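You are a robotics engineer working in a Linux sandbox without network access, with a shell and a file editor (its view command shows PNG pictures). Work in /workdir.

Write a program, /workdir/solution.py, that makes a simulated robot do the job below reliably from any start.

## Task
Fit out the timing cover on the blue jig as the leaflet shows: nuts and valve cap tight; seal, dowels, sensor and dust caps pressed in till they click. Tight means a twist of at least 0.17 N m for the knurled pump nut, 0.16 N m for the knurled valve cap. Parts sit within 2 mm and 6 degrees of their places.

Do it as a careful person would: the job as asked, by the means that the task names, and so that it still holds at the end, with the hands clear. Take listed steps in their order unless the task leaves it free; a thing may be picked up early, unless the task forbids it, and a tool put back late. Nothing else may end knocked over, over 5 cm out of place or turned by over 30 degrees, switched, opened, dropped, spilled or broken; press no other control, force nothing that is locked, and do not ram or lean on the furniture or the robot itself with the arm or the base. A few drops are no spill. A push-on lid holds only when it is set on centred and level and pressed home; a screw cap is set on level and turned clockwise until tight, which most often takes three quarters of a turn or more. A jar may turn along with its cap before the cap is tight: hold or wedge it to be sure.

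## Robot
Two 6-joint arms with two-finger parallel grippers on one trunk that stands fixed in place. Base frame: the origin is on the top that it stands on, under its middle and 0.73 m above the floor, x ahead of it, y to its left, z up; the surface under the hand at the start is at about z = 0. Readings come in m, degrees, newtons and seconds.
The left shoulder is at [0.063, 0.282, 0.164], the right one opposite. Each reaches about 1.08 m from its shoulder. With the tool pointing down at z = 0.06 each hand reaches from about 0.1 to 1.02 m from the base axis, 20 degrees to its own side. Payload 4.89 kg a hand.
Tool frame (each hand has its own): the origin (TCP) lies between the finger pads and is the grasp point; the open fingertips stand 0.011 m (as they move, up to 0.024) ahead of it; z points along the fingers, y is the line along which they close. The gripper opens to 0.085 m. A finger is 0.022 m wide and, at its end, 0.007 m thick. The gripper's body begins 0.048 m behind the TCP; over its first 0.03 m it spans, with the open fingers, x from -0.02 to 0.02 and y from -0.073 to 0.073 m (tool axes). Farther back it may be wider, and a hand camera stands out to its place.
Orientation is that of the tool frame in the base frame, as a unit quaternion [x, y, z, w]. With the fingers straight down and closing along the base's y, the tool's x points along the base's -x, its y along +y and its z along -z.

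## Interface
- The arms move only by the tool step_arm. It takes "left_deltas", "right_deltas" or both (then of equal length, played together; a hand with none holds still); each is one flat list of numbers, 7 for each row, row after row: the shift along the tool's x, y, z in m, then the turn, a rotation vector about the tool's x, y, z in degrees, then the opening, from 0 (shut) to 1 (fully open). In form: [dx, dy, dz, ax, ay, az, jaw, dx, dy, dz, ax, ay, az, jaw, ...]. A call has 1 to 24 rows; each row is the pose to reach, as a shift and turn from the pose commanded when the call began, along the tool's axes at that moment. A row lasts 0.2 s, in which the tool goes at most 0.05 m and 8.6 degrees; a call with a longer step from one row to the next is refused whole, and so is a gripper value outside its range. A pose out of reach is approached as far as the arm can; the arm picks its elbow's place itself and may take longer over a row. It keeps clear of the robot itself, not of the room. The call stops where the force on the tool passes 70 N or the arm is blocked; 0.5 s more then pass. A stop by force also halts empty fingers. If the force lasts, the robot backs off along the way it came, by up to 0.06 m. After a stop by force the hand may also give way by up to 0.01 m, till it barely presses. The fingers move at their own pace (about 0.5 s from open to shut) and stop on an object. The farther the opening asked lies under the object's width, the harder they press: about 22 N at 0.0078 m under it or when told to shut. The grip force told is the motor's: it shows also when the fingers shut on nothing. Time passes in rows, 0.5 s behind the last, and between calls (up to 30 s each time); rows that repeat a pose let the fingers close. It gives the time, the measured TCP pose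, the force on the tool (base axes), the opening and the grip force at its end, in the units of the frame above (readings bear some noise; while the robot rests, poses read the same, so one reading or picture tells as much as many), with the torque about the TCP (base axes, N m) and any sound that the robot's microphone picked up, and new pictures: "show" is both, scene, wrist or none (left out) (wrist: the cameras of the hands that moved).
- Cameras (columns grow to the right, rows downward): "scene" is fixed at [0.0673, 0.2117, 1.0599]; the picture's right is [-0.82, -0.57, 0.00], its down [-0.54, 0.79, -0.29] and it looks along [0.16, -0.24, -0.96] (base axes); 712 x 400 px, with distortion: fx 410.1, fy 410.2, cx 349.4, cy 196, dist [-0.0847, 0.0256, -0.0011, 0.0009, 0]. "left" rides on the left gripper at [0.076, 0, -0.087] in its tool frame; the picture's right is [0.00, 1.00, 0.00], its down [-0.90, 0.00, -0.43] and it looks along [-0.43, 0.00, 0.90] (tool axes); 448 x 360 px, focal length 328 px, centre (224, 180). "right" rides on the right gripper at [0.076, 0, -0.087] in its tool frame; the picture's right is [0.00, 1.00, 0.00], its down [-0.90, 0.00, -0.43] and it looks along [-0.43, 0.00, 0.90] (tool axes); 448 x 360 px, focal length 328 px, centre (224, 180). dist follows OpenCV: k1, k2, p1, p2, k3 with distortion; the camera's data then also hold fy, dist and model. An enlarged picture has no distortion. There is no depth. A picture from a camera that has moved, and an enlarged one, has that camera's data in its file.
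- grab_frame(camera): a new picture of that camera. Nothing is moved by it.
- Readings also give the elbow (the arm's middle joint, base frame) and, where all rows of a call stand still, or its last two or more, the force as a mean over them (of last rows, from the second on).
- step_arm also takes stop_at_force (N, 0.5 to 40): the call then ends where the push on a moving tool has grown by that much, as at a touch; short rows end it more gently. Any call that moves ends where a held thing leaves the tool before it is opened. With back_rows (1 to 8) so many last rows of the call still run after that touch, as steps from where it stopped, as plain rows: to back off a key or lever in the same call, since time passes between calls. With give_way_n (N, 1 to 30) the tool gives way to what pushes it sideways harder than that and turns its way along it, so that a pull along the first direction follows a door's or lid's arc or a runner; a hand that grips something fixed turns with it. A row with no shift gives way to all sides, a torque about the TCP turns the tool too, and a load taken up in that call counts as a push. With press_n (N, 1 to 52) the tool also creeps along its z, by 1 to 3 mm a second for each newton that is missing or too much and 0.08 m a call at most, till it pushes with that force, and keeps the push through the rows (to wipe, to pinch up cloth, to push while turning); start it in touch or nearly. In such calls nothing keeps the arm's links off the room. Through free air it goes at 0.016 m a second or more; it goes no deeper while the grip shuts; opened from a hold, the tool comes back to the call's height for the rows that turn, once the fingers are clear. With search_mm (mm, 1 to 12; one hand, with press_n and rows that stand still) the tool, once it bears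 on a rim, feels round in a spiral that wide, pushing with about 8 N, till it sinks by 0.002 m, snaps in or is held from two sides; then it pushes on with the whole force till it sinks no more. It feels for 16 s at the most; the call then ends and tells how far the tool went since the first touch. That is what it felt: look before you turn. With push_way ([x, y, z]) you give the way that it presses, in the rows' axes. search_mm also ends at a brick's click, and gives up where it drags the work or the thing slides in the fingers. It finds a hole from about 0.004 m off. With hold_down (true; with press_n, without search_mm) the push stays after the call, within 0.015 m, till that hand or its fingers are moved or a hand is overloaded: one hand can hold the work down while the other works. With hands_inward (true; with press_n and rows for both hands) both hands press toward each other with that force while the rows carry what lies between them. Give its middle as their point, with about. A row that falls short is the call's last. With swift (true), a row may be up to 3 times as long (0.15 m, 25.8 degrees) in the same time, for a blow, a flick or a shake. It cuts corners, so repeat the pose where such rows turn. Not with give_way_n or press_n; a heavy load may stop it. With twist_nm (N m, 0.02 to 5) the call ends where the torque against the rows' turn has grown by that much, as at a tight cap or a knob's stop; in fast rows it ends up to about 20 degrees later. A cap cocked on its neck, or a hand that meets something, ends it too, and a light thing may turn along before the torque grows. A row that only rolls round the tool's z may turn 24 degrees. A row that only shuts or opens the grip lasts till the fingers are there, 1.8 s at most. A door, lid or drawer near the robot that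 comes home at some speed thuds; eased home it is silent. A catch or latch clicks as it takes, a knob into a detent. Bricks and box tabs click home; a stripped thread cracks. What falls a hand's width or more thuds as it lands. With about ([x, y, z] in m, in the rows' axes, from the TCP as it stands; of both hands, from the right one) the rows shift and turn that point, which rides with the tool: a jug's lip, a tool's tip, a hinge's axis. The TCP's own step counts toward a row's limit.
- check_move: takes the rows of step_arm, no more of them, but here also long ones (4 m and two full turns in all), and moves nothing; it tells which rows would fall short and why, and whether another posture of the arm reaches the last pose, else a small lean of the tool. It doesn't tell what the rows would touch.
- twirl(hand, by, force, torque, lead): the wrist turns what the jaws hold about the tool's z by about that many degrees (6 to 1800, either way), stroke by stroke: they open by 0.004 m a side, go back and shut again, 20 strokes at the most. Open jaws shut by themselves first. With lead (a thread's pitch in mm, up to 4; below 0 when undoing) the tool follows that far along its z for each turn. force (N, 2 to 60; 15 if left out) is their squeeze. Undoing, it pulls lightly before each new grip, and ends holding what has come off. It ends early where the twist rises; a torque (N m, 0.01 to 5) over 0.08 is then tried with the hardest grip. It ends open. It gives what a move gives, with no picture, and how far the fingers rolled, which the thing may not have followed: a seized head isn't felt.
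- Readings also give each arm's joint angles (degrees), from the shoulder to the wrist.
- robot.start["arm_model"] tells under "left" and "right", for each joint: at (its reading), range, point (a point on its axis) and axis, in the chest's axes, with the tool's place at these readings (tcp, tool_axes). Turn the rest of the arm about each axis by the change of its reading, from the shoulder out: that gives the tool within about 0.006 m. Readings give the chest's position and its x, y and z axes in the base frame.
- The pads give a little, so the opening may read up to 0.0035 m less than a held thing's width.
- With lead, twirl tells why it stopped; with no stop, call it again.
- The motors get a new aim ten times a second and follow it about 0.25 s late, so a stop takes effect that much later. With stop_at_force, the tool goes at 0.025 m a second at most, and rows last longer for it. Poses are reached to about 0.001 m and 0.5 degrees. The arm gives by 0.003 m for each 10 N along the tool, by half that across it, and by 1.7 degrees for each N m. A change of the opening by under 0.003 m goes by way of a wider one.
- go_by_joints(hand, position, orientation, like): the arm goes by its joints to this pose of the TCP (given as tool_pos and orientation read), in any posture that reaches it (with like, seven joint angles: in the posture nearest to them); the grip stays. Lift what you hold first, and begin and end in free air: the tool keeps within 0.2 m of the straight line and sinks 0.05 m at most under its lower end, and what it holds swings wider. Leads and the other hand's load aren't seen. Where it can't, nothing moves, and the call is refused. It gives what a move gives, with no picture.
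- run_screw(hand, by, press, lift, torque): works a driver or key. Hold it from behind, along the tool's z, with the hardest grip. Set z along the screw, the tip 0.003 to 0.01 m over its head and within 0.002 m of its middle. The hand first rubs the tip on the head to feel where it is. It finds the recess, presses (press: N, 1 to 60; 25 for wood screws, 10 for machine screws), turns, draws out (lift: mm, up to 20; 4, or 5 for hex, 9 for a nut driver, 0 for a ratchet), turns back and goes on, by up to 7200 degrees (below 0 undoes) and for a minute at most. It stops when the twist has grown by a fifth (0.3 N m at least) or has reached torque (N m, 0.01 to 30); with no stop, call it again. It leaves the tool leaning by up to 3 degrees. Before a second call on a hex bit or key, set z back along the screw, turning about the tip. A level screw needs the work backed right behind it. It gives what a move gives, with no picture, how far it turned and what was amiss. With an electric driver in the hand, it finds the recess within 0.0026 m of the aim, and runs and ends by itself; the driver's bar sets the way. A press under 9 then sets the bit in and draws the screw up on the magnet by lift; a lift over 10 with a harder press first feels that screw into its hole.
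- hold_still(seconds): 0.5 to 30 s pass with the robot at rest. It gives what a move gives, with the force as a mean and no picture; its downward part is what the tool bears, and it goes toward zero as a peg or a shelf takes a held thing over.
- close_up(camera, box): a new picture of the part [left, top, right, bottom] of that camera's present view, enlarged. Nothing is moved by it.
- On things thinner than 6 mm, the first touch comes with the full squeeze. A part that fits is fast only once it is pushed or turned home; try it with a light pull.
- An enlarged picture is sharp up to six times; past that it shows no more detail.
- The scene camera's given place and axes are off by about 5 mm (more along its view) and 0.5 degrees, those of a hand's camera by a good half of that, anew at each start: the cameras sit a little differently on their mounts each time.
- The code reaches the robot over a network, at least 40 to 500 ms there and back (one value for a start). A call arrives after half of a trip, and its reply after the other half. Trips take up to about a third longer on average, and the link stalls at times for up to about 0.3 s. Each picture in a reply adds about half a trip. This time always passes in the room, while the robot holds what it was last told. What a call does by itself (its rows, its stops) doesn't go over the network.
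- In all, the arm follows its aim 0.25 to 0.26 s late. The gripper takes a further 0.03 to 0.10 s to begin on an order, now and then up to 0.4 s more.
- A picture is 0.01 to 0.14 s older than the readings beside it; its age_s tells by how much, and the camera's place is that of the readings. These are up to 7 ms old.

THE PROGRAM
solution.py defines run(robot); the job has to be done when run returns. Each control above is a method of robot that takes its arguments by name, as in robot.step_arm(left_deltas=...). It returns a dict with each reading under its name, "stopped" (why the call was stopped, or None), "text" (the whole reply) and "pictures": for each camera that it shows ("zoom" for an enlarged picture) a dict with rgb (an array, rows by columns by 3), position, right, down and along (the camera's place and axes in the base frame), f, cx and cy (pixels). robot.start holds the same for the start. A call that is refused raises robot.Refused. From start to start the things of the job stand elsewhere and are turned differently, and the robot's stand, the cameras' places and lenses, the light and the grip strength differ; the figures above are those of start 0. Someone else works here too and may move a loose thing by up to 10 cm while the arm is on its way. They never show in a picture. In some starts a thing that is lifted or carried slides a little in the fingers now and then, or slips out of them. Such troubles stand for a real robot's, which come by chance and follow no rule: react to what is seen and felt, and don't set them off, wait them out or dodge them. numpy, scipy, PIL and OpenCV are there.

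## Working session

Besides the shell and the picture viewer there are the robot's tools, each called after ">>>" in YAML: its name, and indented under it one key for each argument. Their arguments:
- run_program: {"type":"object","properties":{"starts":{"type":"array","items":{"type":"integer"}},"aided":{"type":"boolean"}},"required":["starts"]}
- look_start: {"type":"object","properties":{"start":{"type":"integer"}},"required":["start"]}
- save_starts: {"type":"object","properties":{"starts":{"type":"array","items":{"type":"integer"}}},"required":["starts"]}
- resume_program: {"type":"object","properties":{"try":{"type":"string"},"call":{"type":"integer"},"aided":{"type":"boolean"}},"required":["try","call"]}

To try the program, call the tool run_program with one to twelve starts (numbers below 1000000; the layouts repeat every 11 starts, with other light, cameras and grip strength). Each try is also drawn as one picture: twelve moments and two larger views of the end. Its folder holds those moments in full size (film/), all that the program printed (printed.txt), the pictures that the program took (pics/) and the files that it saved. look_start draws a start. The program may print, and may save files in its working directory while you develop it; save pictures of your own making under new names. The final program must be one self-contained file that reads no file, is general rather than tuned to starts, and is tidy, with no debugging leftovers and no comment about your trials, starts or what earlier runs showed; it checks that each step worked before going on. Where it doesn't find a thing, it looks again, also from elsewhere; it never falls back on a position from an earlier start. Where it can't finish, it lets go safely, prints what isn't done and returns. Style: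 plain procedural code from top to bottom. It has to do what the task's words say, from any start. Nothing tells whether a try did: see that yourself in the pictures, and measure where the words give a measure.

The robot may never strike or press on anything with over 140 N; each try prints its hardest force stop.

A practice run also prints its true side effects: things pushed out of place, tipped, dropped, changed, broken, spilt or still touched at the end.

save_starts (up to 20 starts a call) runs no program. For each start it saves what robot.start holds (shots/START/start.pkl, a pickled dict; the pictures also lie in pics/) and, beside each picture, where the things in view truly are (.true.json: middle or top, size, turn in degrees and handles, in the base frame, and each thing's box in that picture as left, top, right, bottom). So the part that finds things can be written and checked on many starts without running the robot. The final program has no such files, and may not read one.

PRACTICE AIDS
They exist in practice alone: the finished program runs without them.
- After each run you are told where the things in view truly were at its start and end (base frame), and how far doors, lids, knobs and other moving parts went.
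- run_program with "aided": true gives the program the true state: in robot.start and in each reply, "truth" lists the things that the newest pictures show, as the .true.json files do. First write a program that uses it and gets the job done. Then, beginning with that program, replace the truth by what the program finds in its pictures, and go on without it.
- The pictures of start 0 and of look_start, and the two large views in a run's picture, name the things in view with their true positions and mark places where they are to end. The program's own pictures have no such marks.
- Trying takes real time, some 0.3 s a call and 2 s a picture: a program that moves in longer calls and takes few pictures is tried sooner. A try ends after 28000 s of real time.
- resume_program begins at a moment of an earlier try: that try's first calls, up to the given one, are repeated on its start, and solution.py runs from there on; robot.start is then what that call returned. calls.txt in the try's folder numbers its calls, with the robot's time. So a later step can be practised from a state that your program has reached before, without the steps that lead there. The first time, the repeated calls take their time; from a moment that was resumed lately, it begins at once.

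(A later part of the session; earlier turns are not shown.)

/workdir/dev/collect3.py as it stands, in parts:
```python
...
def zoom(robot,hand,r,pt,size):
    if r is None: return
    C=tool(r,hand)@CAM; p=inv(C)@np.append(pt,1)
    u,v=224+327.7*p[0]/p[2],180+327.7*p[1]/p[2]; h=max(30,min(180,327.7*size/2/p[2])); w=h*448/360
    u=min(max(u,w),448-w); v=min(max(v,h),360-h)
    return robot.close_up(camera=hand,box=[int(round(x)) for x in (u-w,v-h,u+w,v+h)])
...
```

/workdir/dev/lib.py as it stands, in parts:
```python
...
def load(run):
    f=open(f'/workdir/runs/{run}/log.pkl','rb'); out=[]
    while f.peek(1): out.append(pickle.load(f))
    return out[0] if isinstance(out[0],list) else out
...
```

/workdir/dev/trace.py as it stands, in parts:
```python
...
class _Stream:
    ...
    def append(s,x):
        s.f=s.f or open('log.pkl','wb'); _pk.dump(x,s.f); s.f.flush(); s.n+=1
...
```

>>> run_program:
  starts: [504,505,506,507,508,509,510]

```text
start 504: the program ran to its end; ended at 1663 s after 832 calls; force stops 0; side effects: none; picture: runs/024_start504/film.png
truly, at the start (base frame, m): pump liner middle [0.457, -0.047, 0.021], turned 23.0 degrees; pump rotor middle [0.236, -0.264, 0.022], turned -46.0 degrees; pump flange middle [0.413, -0.183, 0.024], turned 78.0 degrees; chain guide middle [0.464, 0.274, 0.02], turned 137.0 degrees; valve spring middle [0.288, -0.197, 0.029], turned 151.0 degrees; crank seal middle [0.443, 0.45, 0.03], turned 25.0 degrees; knurled valve cap middle [0.141, -0.131, 0.013], turned 171.0 degrees; blued dowel middle [0.331, 0.502, 0.013], turned -58.0 degrees; blued dowel middle [0.107, 0.085, 0.013], turned 137.0 degrees; dust cap middle [0.093, 0.143, 0.011], turned -45.0 degrees; dust cap middle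 [0.134, -0.041, 0.011], turned 150.0 degrees; knurled pump nut middle [0.209, -0.007, 0.025], turned 102.0 degrees; knurled pump nut middle [0.438, -0.358, 0.013], turned 29.0 degrees; leaflet middle [0.637, 0.09, 0.133], turned -90.0 degrees; parts board middle [0.4, -0.257, 0.008], turned -94.0 degrees; parts board middle [0.35, 0.394, 0.008], turned -92.0 degrees
truly, at the end (base frame, m): pump rotor middle [0.349, -0.035, 0.047], turned -10.0 degrees; pump flange middle [0.358, -0.03, 0.052], turned -90.0 degrees; chain guide middle [0.349, 0.17, 0.05], turned -90.0 degrees; crank seal middle [0.349, 0.107, 0.046], turned -18.0 degrees; crank sensor middle [0.457, 0.129, 0.063], turned 18.0 degrees; knurled valve cap middle [0.219, 0.077, 0.054], turned 179.0 degrees; blued dowel middle [0.351, 0.219, 0.053], turned -118.0 degrees; blued dowel middle [0.448, 0.071, 0.053], turned 168.0 degrees; dust cap middle [0.247, 0.025, 0.053], turned -41.0 degrees; dust cap middle [0.401, 0.031, 0.053], turned 131.0 degrees; knurled pump nut middle [0.319, -0.001, 0.061], turned 85.0 degrees; knurled pump nut middle [0.396, -0.038, 0.061], turned 117.0 degrees; gripper body middle [0.228, -0.78, 0.032], turned -90.0 degrees
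The crank seal slipped out of the fingers.
The pump nut is tight at 0.41 N m.
The pump nut is tight at 0.40 N m.
The valve cap is tight at 0.62 N m.
The timing cover is fitted out.

start 505: the program ran to its end; ended at 1675 s after 821 calls; force stops 0; side effects: none; picture: runs/024_start505/film.png
truly, at the start (base frame, m): pump liner middle [0.516, -0.48, 0.009], turned -170.0 degrees; pump rotor middle [0.501, -0.381, 0.022], turned -91.0 degrees; pump flange middle [0.327, -0.36, 0.024], turned -15.0 degrees; chain guide middle [0.154, 0.101, 0.007], turned -80.0 degrees; valve piston middle [0.492, -0.157, 0.033], turned 124.0 degrees; valve spring middle [0.262, -0.531, 0.014], turned -95.0 degrees; crank seal middle [0.284, 0.309, 0.024], turned 154.0 degrees; knurled valve cap middle [0.172, -0.177, 0.02], turned 19.0 degrees; blued dowel middle [0.517, 0.258, 0.013], turned 104.0 degrees; blued dowel middle [0.482, 0.333, 0.013], turned -131.0 degrees; dust cap middle [0.353, 0.103, 0.011], turned 172.0 degrees; dust cap middle [0.542, 0.143, 0.011], turned -117.0 degrees; knurled pump nut middle [0.248, -0.455, 0.028], turned 64.0 degrees; knurled pump nut middle [0.154, -0.279, 0.013], turned -180.0 degrees; leaflet middle [0.637, -0.11, 0.133], turned -90.0 degrees; parts board middle [0.338, 0.2, 0.008], turned -90.0 degrees
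truly, at the end (base frame, m): pump flange middle [0.358, -0.231, 0.052], turned -90.0 degrees; chain guide middle [0.349, -0.03, 0.05], turned -90.0 degrees; crank seal middle [0.349, -0.093, 0.046], turned 80.0 degrees; crank sensor middle [0.457, -0.071, 0.063], turned 91.0 degrees; knurled valve cap middle [0.219, -0.123, 0.054], turned 37.0 degrees; blued dowel middle [0.351, 0.019, 0.053], turned 77.0 degrees; blued dowel middle [0.448, -0.129, 0.053], turned -179.0 degrees; dust cap middle [0.247, -0.175, 0.053], turned 139.0 degrees; dust cap middle [0.401, -0.169, 0.053], turned -145.0 degrees; knurled pump nut middle [0.396, -0.238, 0.061], turned 157.0 degrees; gripper body middle [0.228, -0.98, 0.032], turned -90.0 degrees
The crank seal slipped out of the fingers.
The pump flange slipped out of the fingers.
The pump nut is tight at 0.39 N m.
The pump nut slipped out of the fingers.
The pump nut is tight at 0.36 N m.
The valve cap is tight at 0.38 N m.
The timing cover is fitted out.

start 506: the program ran to its end; ended at 1430 s after 724 calls; force stops 0; side effects: none; picture: runs/024_start506/film.png
truly, at the start (base frame, m): pump liner middle [0.235, -0.294, 0.021], turned 52.0 degrees; pump rotor middle [0.179, -0.532, 0.022], turned 105.0 degrees; pump flange middle [0.144, -0.171, 0.016], turned 105.0 degrees; chain guide middle [0.434, 0.159, 0.022], turned -77.0 degrees; valve piston middle [0.233, -0.519, 0.021], turned 3.0 degrees; valve spring middle [0.272, -0.55, 0.014], turned -29.0 degrees; crank seal middle [0.401, 0.274, 0.03], turned 96.0 degrees; crank sensor middle [0.206, 0.338, 0.022], turned -134.0 degrees; knurled valve cap middle [0.313, -0.398, 0.028], turned -18.0 degrees; dust cap middle [0.143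, 0.126, 0.011], turned 112.0 degrees; knurled pump nut middle [0.495, -0.401, 0.013], turned 103.0 degrees; knurled pump nut middle [0.452, -0.256, 0.025], turned 64.0 degrees; leaflet middle [0.637, -0.11, 0.133], turned -90.0 degrees; parts board middle [0.338, -0.42, 0.008], turned -90.0 degrees
truly, at the end (base frame, m): pump rotor middle [0.349, -0.235, 0.047], turned -170.0 degrees; pump flange middle [0.358, -0.229, 0.052], turned -90.0 degrees; crank seal middle [0.349, -0.093, 0.046], turned 48.0 degrees; crank sensor middle [0.457, -0.071, 0.063], turned 129.0 degrees; knurled valve cap middle [0.219, -0.123, 0.054], turned 118.0 degrees; blued dowel middle [0.448, -0.129, 0.053], turned -125.0 degrees; dust cap middle [0.401, -0.169, 0.053], turned -126.0 degrees; dust cap middle [0.247, -0.175, 0.053], turned 100.0 degrees; knurled pump nut middle [0.396, -0.238, 0.061], turned 102.0 degrees; gripper body middle [0.228, -0.98, 0.032], turned -90.0 degrees; blue air coupling middle [0.253, -0.68, 0.022], turned 90.0 degrees
The pump nut is tight at 0.43 N m.
The pump nut is tight at 0.36 N m.
The valve cap is tight at 0.60 N m.
The timing cover is fitted out.

start 507: the program ran to its end; ended at 1669 s after 800 calls; force stops 0; side effects: none; picture: runs/024_start507/film.png
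truly, at the start (base frame, m): pump liner middle [0.466, 0.287, 0.018], turned 171.0 degrees; pump rotor middle [0.335, 0.118, 0.037], turned -24.0 degrees; pump flange middle [0.357, 0.246, 0.024], turned -23.0 degrees; chain guide middle [0.195, 0.613, 0.019], turned -31.0 degrees; valve piston middle [0.176, 0.164, 0.021], turned 120.0 degrees; crank seal middle [0.441, 0.877, 0.03], turned 154.0 degrees; crank sensor middle [0.346, 0.967, 0.022], turned 13.0 degrees; knurled valve cap middle [0.516, 0.136, 0.013], turned -157.0 degrees; blued dowel middle [0.066, 0.675, 0.013], turned 27.0 degrees; blued dowel middle [0.081, 0.619, 0.013], turned -45.0 degrees; dust cap middle [0.564, 0.816, 0.011], turned 82.0 degrees; dust cap middle [0.109, 0.83, 0.011], turned 175.0 degrees; knurled pump nut middle [0.146, 0.243, 0.013], turned 14.0 degrees; knurled pump nut middle [0.408, 0.052, 0.013], turned 102.0 degrees; nylon finger pad middle [0.398, -0.09, 0.026], turned 90.0 degrees; centring ring middle [0.323, -0.085, 0.021], turned 90.0 degrees
truly, at the end (base frame, m): pump rotor middle [0.349, 0.365, 0.047], turned 29.0 degrees; pump flange middle [0.358, 0.371, 0.052], turned -91.0 degrees; chain guide middle [0.349, 0.571, 0.05], turned -89.0 degrees; crank seal middle [0.349, 0.507, 0.046], turned 133.0 degrees; crank sensor middle [0.457, 0.529, 0.063], turned -27.0 degrees; knurled valve cap middle [0.219, 0.477, 0.054], turned 7.0 degrees; blued dowel middle [0.351, 0.619, 0.053], turned -42.0 degrees; blued dowel middle [0.448, 0.471, 0.053], turned -104.0 degrees; dust cap middle [0.247, 0.425, 0.053], turned 134.0 degrees; dust cap middle [0.401, 0.431, 0.053], turned 98.0 degrees; knurled pump nut middle [0.396, 0.362, 0.061], turned 159.0 degrees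; knurled pump nut middle [0.319, 0.399, 0.061], turned 150.0 degrees
The crank seal slipped out of the fingers.
The pump nut is tight at 0.49 N m.
The pump nut is tight at 0.37 N m.
The valve cap is tight at 0.49 N m.
The timing cover is fitted out.

start 508: the program ran to its end; ended at 1682 s after 814 calls; force stops 0; side effects: none; picture: runs/024_start508/film.png
truly, at the start (base frame, m): pump liner middle [0.483, -0.34, 0.022], turned -23.0 degrees; pump rotor middle [0.222, -0.238, 0.034], turned 103.0 degrees; pump flange middle [0.442, -0.56, 0.009], turned -5.0 degrees; chain guide middle [0.281, 0.335, 0.007], turned -139.0 degrees; valve piston middle [0.22, 0.009, 0.033], turned 45.0 degrees; valve spring middle [0.142, -0.152, 0.014], turned -16.0 degrees; crank seal middle [0.431, 0.086, 0.029], turned -124.0 degrees; blued dowel middle [0.448, 0.34, 0.013], turned -88.0 degrees; blued dowel middle [0.513, 0.25, 0.013], turned -77.0 degrees; dust cap middle [0.106, 0.078, 0.011], turned 47.0 degrees; dust cap middle [0.124, -0.035, 0.011], turned -99.0 degrees; knurled pump nut middle [0.312, -0.433, 0.028], turned 178.0 degrees; knurled pump nut middle [0.368, -0.418, 0.028], turned -68.0 degrees; leaflet middle [0.637, -0.11, 0.133], turned -90.0 degrees; parts board middle [0.338, 0.2, 0.008], turned -90.0 degrees; parts board middle [0.367, -0.429, 0.008], turned -89.0 degrees
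truly, at the end (base frame, m): pump rotor middle [0.349, -0.235, 0.047], turned 110.0 degrees; pump flange middle [0.358, -0.231, 0.052], turned -90.0 degrees; chain guide middle [0.349, -0.03, 0.05], turned -90.0 degrees; valve piston middle [0.219, -0.123, 0.039], turned 40.0 degrees; valve spring middle [0.219, -0.124, 0.044], turned -17.0 degrees; crank seal middle [0.349, -0.093, 0.046], turned -139.0 degrees; crank sensor middle [0.457, -0.071, 0.063], turned 45.0 degrees; knurled valve cap middle [0.219, -0.123, 0.054], turned -64.0 degrees; blued dowel middle [0.448, -0.129, 0.053], turned -136.0 degrees; blued dowel middle [0.351, 0.019, 0.053], turned -109.0 degrees; dust cap middle [0.401, -0.169, 0.053], turned 63.0 degrees; dust cap middle [0.247, -0.175, 0.053], turned -97.0 degrees; knurled pump nut middle [0.319, -0.201, 0.061], turned -82.0 degrees; knurled pump nut middle [0.396, -0.238, 0.061], turned -31.0 degrees; red air coupling middle [0.253, -0.77, 0.022], turned 90.0 degrees; part sensor middle [0.253, -0.725, 0.019], turned 90.0 degrees
The pump nut is tight at 0.37 N m.
The pump nut is tight at 0.40 N m.
The valve cap is tight at 0.51 N m.
The timing cover is fitted out.

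start 509: the program ran to its end; ended at 1720 s after 849 calls; force stops 0; side effects: none; picture: runs/024_start509/film.png
truly, at the start (base frame, m): pump liner middle [0.382, -0.465, 0.024], turned 77.0 degrees; pump rotor middle [0.466, -0.257, 0.034], turned -5.0 degrees; pump flange middle [0.28, -0.345, 0.024], turned -63.0 degrees; chain guide middle [0.24, 0.067, 0.021], turned 8.0 degrees; valve piston middle [0.149, -0.473, 0.021], turned -127.0 degrees; valve spring middle [0.154, -0.513, 0.014], turned -126.0 degrees; crank seal middle [0.534, 0.178, 0.015], turned 131.0 degrees; knurled valve cap middle [0.555, -0.455, 0.017], turned -105.0 degrees; dust cap middle [0.105, -0.184, 0.011], turned 126.0 degrees; dust cap middle [0.298, 0.304, 0.011], turned -17.0 degrees; knurled pump nut middle [0.412, -0.32, 0.012], turned -180.0 degrees; knurled pump nut middle [0.399, -0.531, 0.013], turned -178.0 degrees; parts board middle [0.352, 0.191, 0.008], turned -89.0 degrees; nylon finger pad middle [0.398, -0.69, 0.026], turned 90.0 degrees; centring ring middle [0.323, -0.685, 0.021], turned 90.0 degrees; nylon finger pad middle [0.398, -0.76, 0.026], turned 90.0 degrees
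truly, at the end (base frame, m): chain guide middle [0.349, -0.03, 0.05], turned -90.0 degrees; crank sensor middle [0.457, -0.071, 0.063], turned 8.0 degrees; knurled valve cap middle [0.219, -0.123, 0.054], turned -18.0 degrees; dust cap middle [0.247, -0.175, 0.053], turned -78.0 degrees; red air coupling middle [0.253, -0.77, 0.022], turned 90.0 degrees; part sensor middle [0.253, -0.725, 0.019], turned 90.0 degrees; gripper body middle [0.228, -0.98, 0.032], turned -90.0 degrees; blue air coupling middle [0.253, -0.68, 0.022], turned 90.0 degrees
The pump nut is tight at 0.33 N m.
The pump nut is tight at 0.38 N m.
The valve cap is tight at 0.44 N m.
The timing cover is fitted out.

start 510: the program ran to its end; ended at 1913 s after 920 calls; force stops 0; side effects: none; picture: runs/024_start510/film.png
truly, at the start (base frame, m): pump liner middle [0.347, -0.412, 0.024], turned 9.0 degrees; pump rotor middle [0.496, -0.538, 0.022], turned -141.0 degrees; pump flange middle [0.238, -0.292, 0.021], turned 101.0 degrees; chain guide middle [0.334, 0.153, 0.022], turned 128.0 degrees; valve piston middle [0.528, -0.436, 0.021], turned 180.0 degrees; valve spring middle [0.232, -0.144, 0.031], turned 33.0 degrees; crank seal middle [0.43, 0.322, 0.015], turned -112.0 degrees; crank sensor middle [0.077, 0.044, 0.022], turned 52.0 degrees; knurled valve cap middle [0.338, -0.566, 0.013], turned -19.0 degrees; blued dowel middle [0.296, 0.322, 0.013], turned -51.0 degrees; blued dowel middle [0.319, 0.372, 0.013], turned -11.0 degrees; dust cap middle [0.071, -0.036, 0.011], turned -147.0 degrees; dust cap middle [0.474, 0.103, 0.01], turned -36.0 degrees; knurled pump nut middle [0.166, -0.369, 0.013], turned -126.0 degrees; leaflet middle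 [0.637, -0.11, 0.133], turned -90.0 degrees; parts board middle [0.338, 0.2, 0.008], turned -90.0 degrees
truly, at the end (base frame, m): pump rotor middle [0.349, -0.235, 0.047], turned -90.0 degrees; pump flange middle [0.358, -0.23, 0.052], turned -90.0 degrees; chain guide middle [0.349, -0.029, 0.05], turned -90.0 degrees; crank seal middle [0.349, -0.093, 0.046], turned -164.0 degrees; crank sensor middle [0.457, -0.071, 0.063], turned 97.0 degrees; knurled valve cap middle [0.219, -0.123, 0.054], turned 141.0 degrees; blued dowel middle [0.448, -0.129, 0.053], turned -103.0 degrees; blued dowel middle [0.351, 0.019, 0.053], turned -65.0 degrees; dust cap middle [0.401, -0.169, 0.053], turned -179.0 degrees; dust cap middle [0.247, -0.175, 0.053], turned 170.0 degrees; knurled pump nut middle [0.396, -0.238, 0.061], turned -52.0 degrees; knurled pump nut middle [0.319, -0.201, 0.061], turned -81.0 degrees; gripper body middle [0.228, -0.98, 0.032], turned -90.0 degrees
The pump flange slipped out of the fingers.
The pump nut is tight at 0.35 N m.
The pump nut is tight at 0.43 N m.
The valve cap is tight at 0.45 N m.
The timing cover is fitted out.
```

```bash
cd /workdir; ls runs/024_start509; ls runs/024_start509/pics | tail -12; tail -22 runs/024_start509/calls.txt | cut -c1-160; python - <<'EOF'
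import glob,cv2,numpy as np,json
tiles=[]
for d in sorted(glob.glob('/workdir/runs/02[34]_start5*')):
    fs=sorted([f for f in glob.glob(d+'/pics/*.png')+glob.glob(d+'/pics/*.jpg')],key=lambda f:int(f.split('/')[-1].split('_')[0]))
    last=[]
    for f in fs[::-1]:
        if 'zoom' in f: break
        last.append(f)
    print(d[-3:],[f.split('/')[-1] for f in last])
EOF
```

```text
calls.txt
film
film.png
pics
printed.txt
solution.py
871_zoom.json
871_zoom.png
876_zoom.json
876_zoom.png
883_zoom.json
883_zoom.png
902_right.json
902_right.png
905_right.json
905_right.png
908_right.json
908_right.png
828 1686.9 s step_arm
829 1689.9 s step_arm
830 1691.7 s step_arm
831 1693.1 s step_arm
832 1694.9 s step_arm
833 1696.5 s step_arm
834 1696.9 s check_move
835 1701.5 s step_arm
836 1702.5 s step_arm
837 1703.4 s check_move
838 1706.0 s step_arm
839 1708.0 s step_arm
840 1708.1 s grab_frame
841 1708.4 s check_move
842 1711.0 s step_arm
843 1711.0 s grab_frame
844 1711.3 s check_move
845 1712.7 s step_arm
846 1712.8 s grab_frame
847 1713.4 s check_move
848 1716.8 s step_arm
849 1720.2 s step_arm
500 ['825_right.png', '822_right.png', '819_right.png']
501 ['844_left.png', '841_left.png', '838_left.png']
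502 ['825_right.png', '821_right.png', '818_right.png', '815_right.png']
503 ['798_left.png', '795_left.png', '792_left.png']
504 ['894_left.png', '891_left.png', '888_left.png']
505 ['882_right.png', '879_right.png', '876_right.png']
506 ['781_right.png', '778_right.png', '775_right.png']
507 ['860_left.png', '857_left.png', '854_left.png', '851_left.png']
508 ['874_right.png', '871_right.png', '868_right.png']
509 ['908_right.png', '905_right.png', '902_right.png']
510 ['983_right.png', '980_right.png', '977_right.png', '974_right.png']
```

```bash
cd /workdir; python - <<'EOF'
import glob,cv2,numpy as np,json
JY={0:-.11,1:.49,2:-.11,3:-.11,4:-.11,5:-.11,6:-.01,7:-.06,8:-.01,9:.09,10:-.11}
tiles=[]
for d in sorted(glob.glob('/workdir/runs/02[34]_start5*')):
    n=int(d[-3:]); c=np.array([.349,JY[n%11]+.017,0])
    fs=sorted(glob.glob(d+'/pics/*.png'),key=lambda f:int(f.split('/')[-1].split('_')[0]))
    last=[]
    for f in fs[::-1]:
        if 'zoom' in f: break
        last.append(f)
    ys,xs=np.meshgrid(np.linspace(.15,-.21,480),np.linspace(.14,-.165,406))
    P=np.stack([xs+c[0],ys+c[1],0*xs+.055],-1)
    ims=[]
    for f in last:
        j=json.load(open(f[:-4]+'.json')); j=j.get('camera',j) if isinstance(j.get('camera'),dict) else j
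        q=P-j['position']; z=q@j['along']; u=j['f']*(q@j['right'])/z+j['cx']; v=j['f']*(q@j['down'])/z+j['cy']
        ok=(u>0)&(u<447)&(v>0)&(v<359)&~((v>170)&(abs(u-224)>105))
        ims.append((ok.mean(),ok,cv2.remap(cv2.imread(f),np.float32(u),np.float32(v),cv2.INTER_CUBIC)))
    out=np.zeros((406,480,3),np.uint8)
    for _,ok,im in sorted(ims,key=lambda x:x[0]): out[ok]=im[ok]
    out=cv2.convertScaleAbs(out,alpha=1.4); cv2.putText(out,str(n),(5,22),0,.8,(0,255,255),2); tiles.append(out)
tiles.append(0*tiles[0])
for k in range(2): cv2.imwrite(f'pics/end{k}.png',np.vstack([np.hstack(tiles[6*k+3*r:6*k+3*r+3]) for r in range(2)]))
EOF
```

```text
(no output)
```

View /workdir/pics/end0.png

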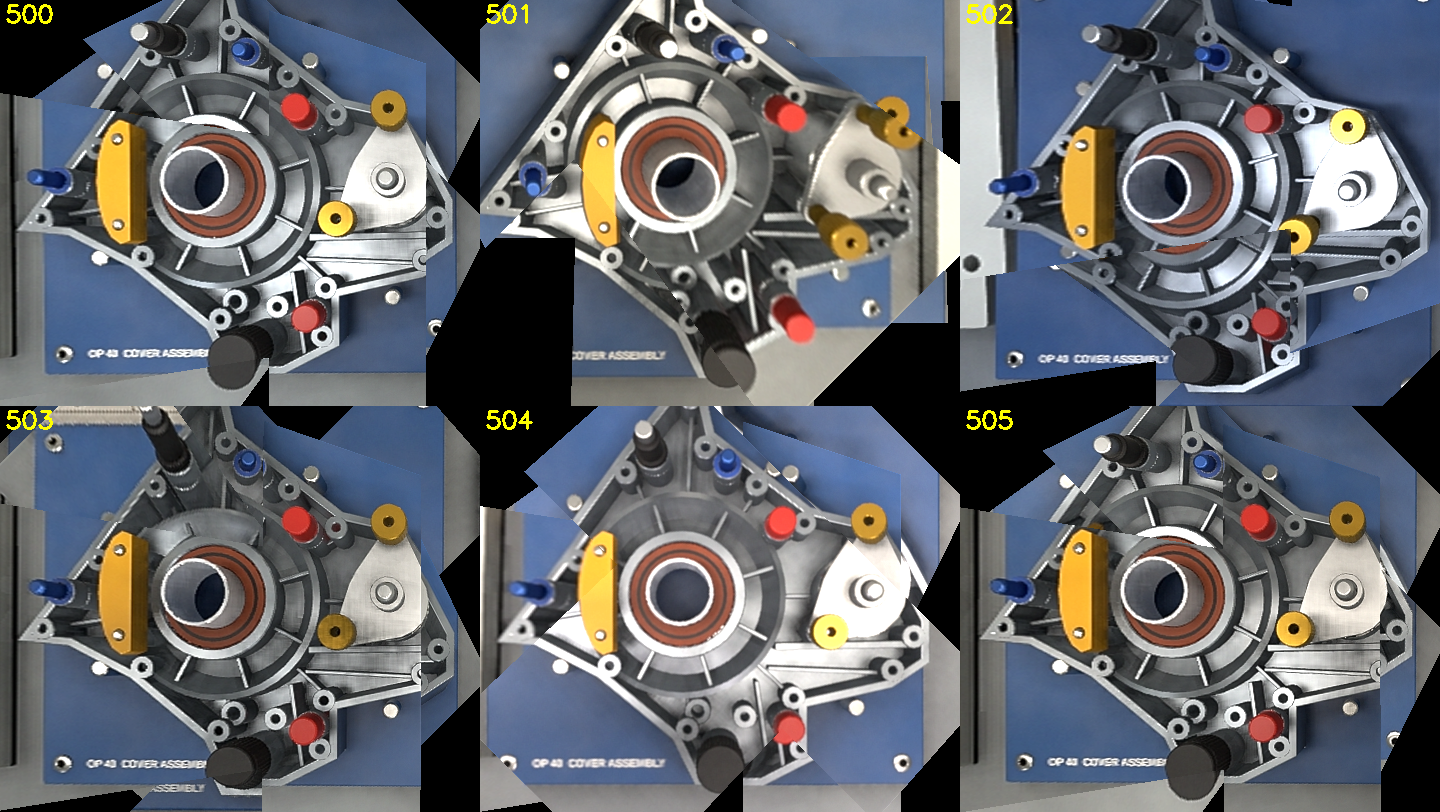

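View /workdir/pics/end1.png

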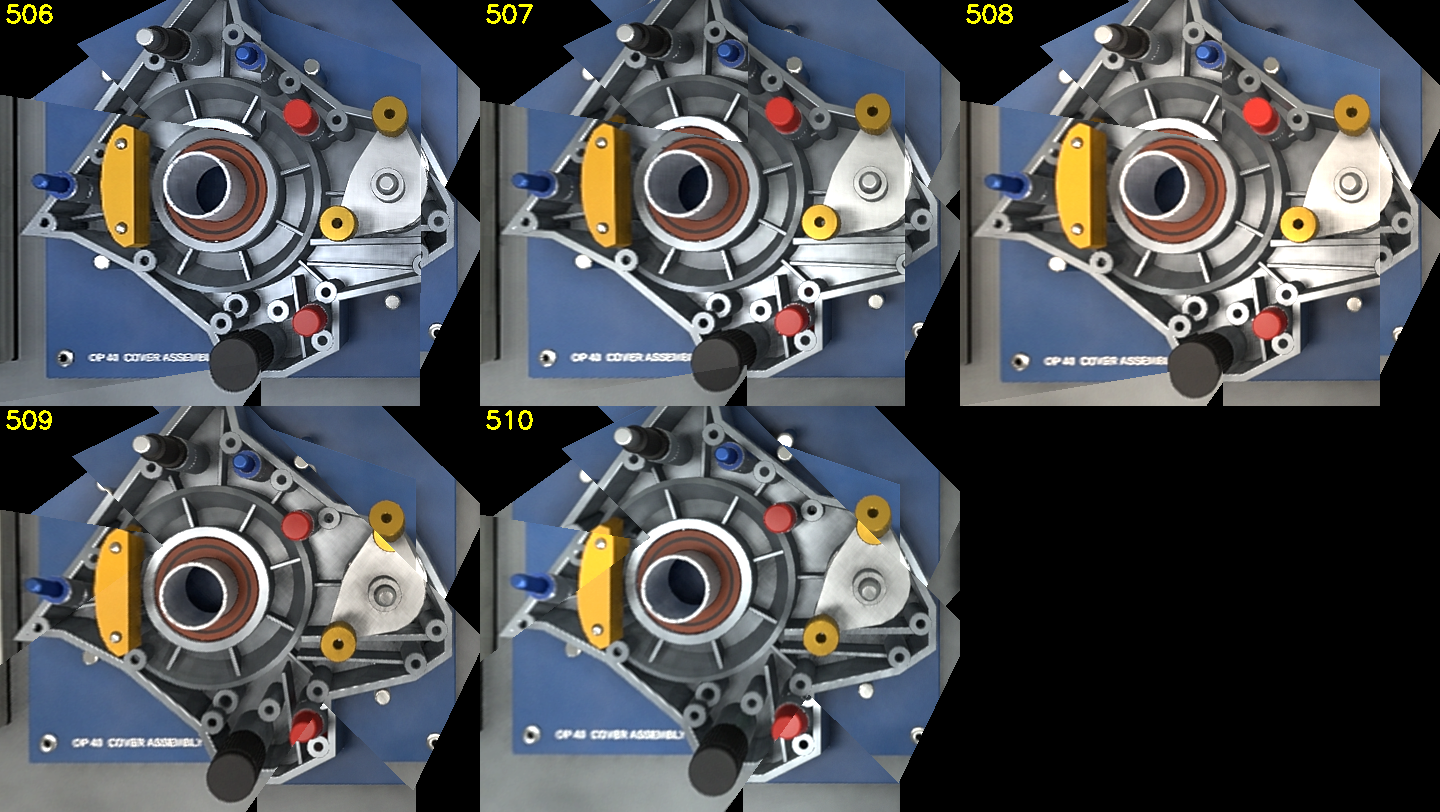

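```bash
cd /workdir; python - <<'EOF'
import glob,cv2,numpy as np,json
rows=[]
for n,a,b in ((504,0,12),(505,0,12),(507,0,12),(505,20,32),(505,32,44),(510,15,27),(510,27,39)):
    d=glob.glob(f'/workdir/runs/024_start{n}')[0]
    fs=sorted(glob.glob(d+'/pics/*zoom.png'),key=lambda f:int(f.split('/')[-1].split('_')[0]))[a:b]
    t=[]
    for f in fs:
        im=cv2.convertScaleAbs(cv2.resize(cv2.imread(f),(140,112),interpolation=cv2.INTER_AREA),alpha=1.3); cv2.putText(im,f"{n}:{f.split('/')[-1].split('_')[0]}",(2,12),0,.42,(0,255,255),1); t.append(im)
    rows.append(np.hstack(t))
cv2.imwrite('pics/slips.png',np.vstack(rows))
EOF
```

```text
(no output)
```

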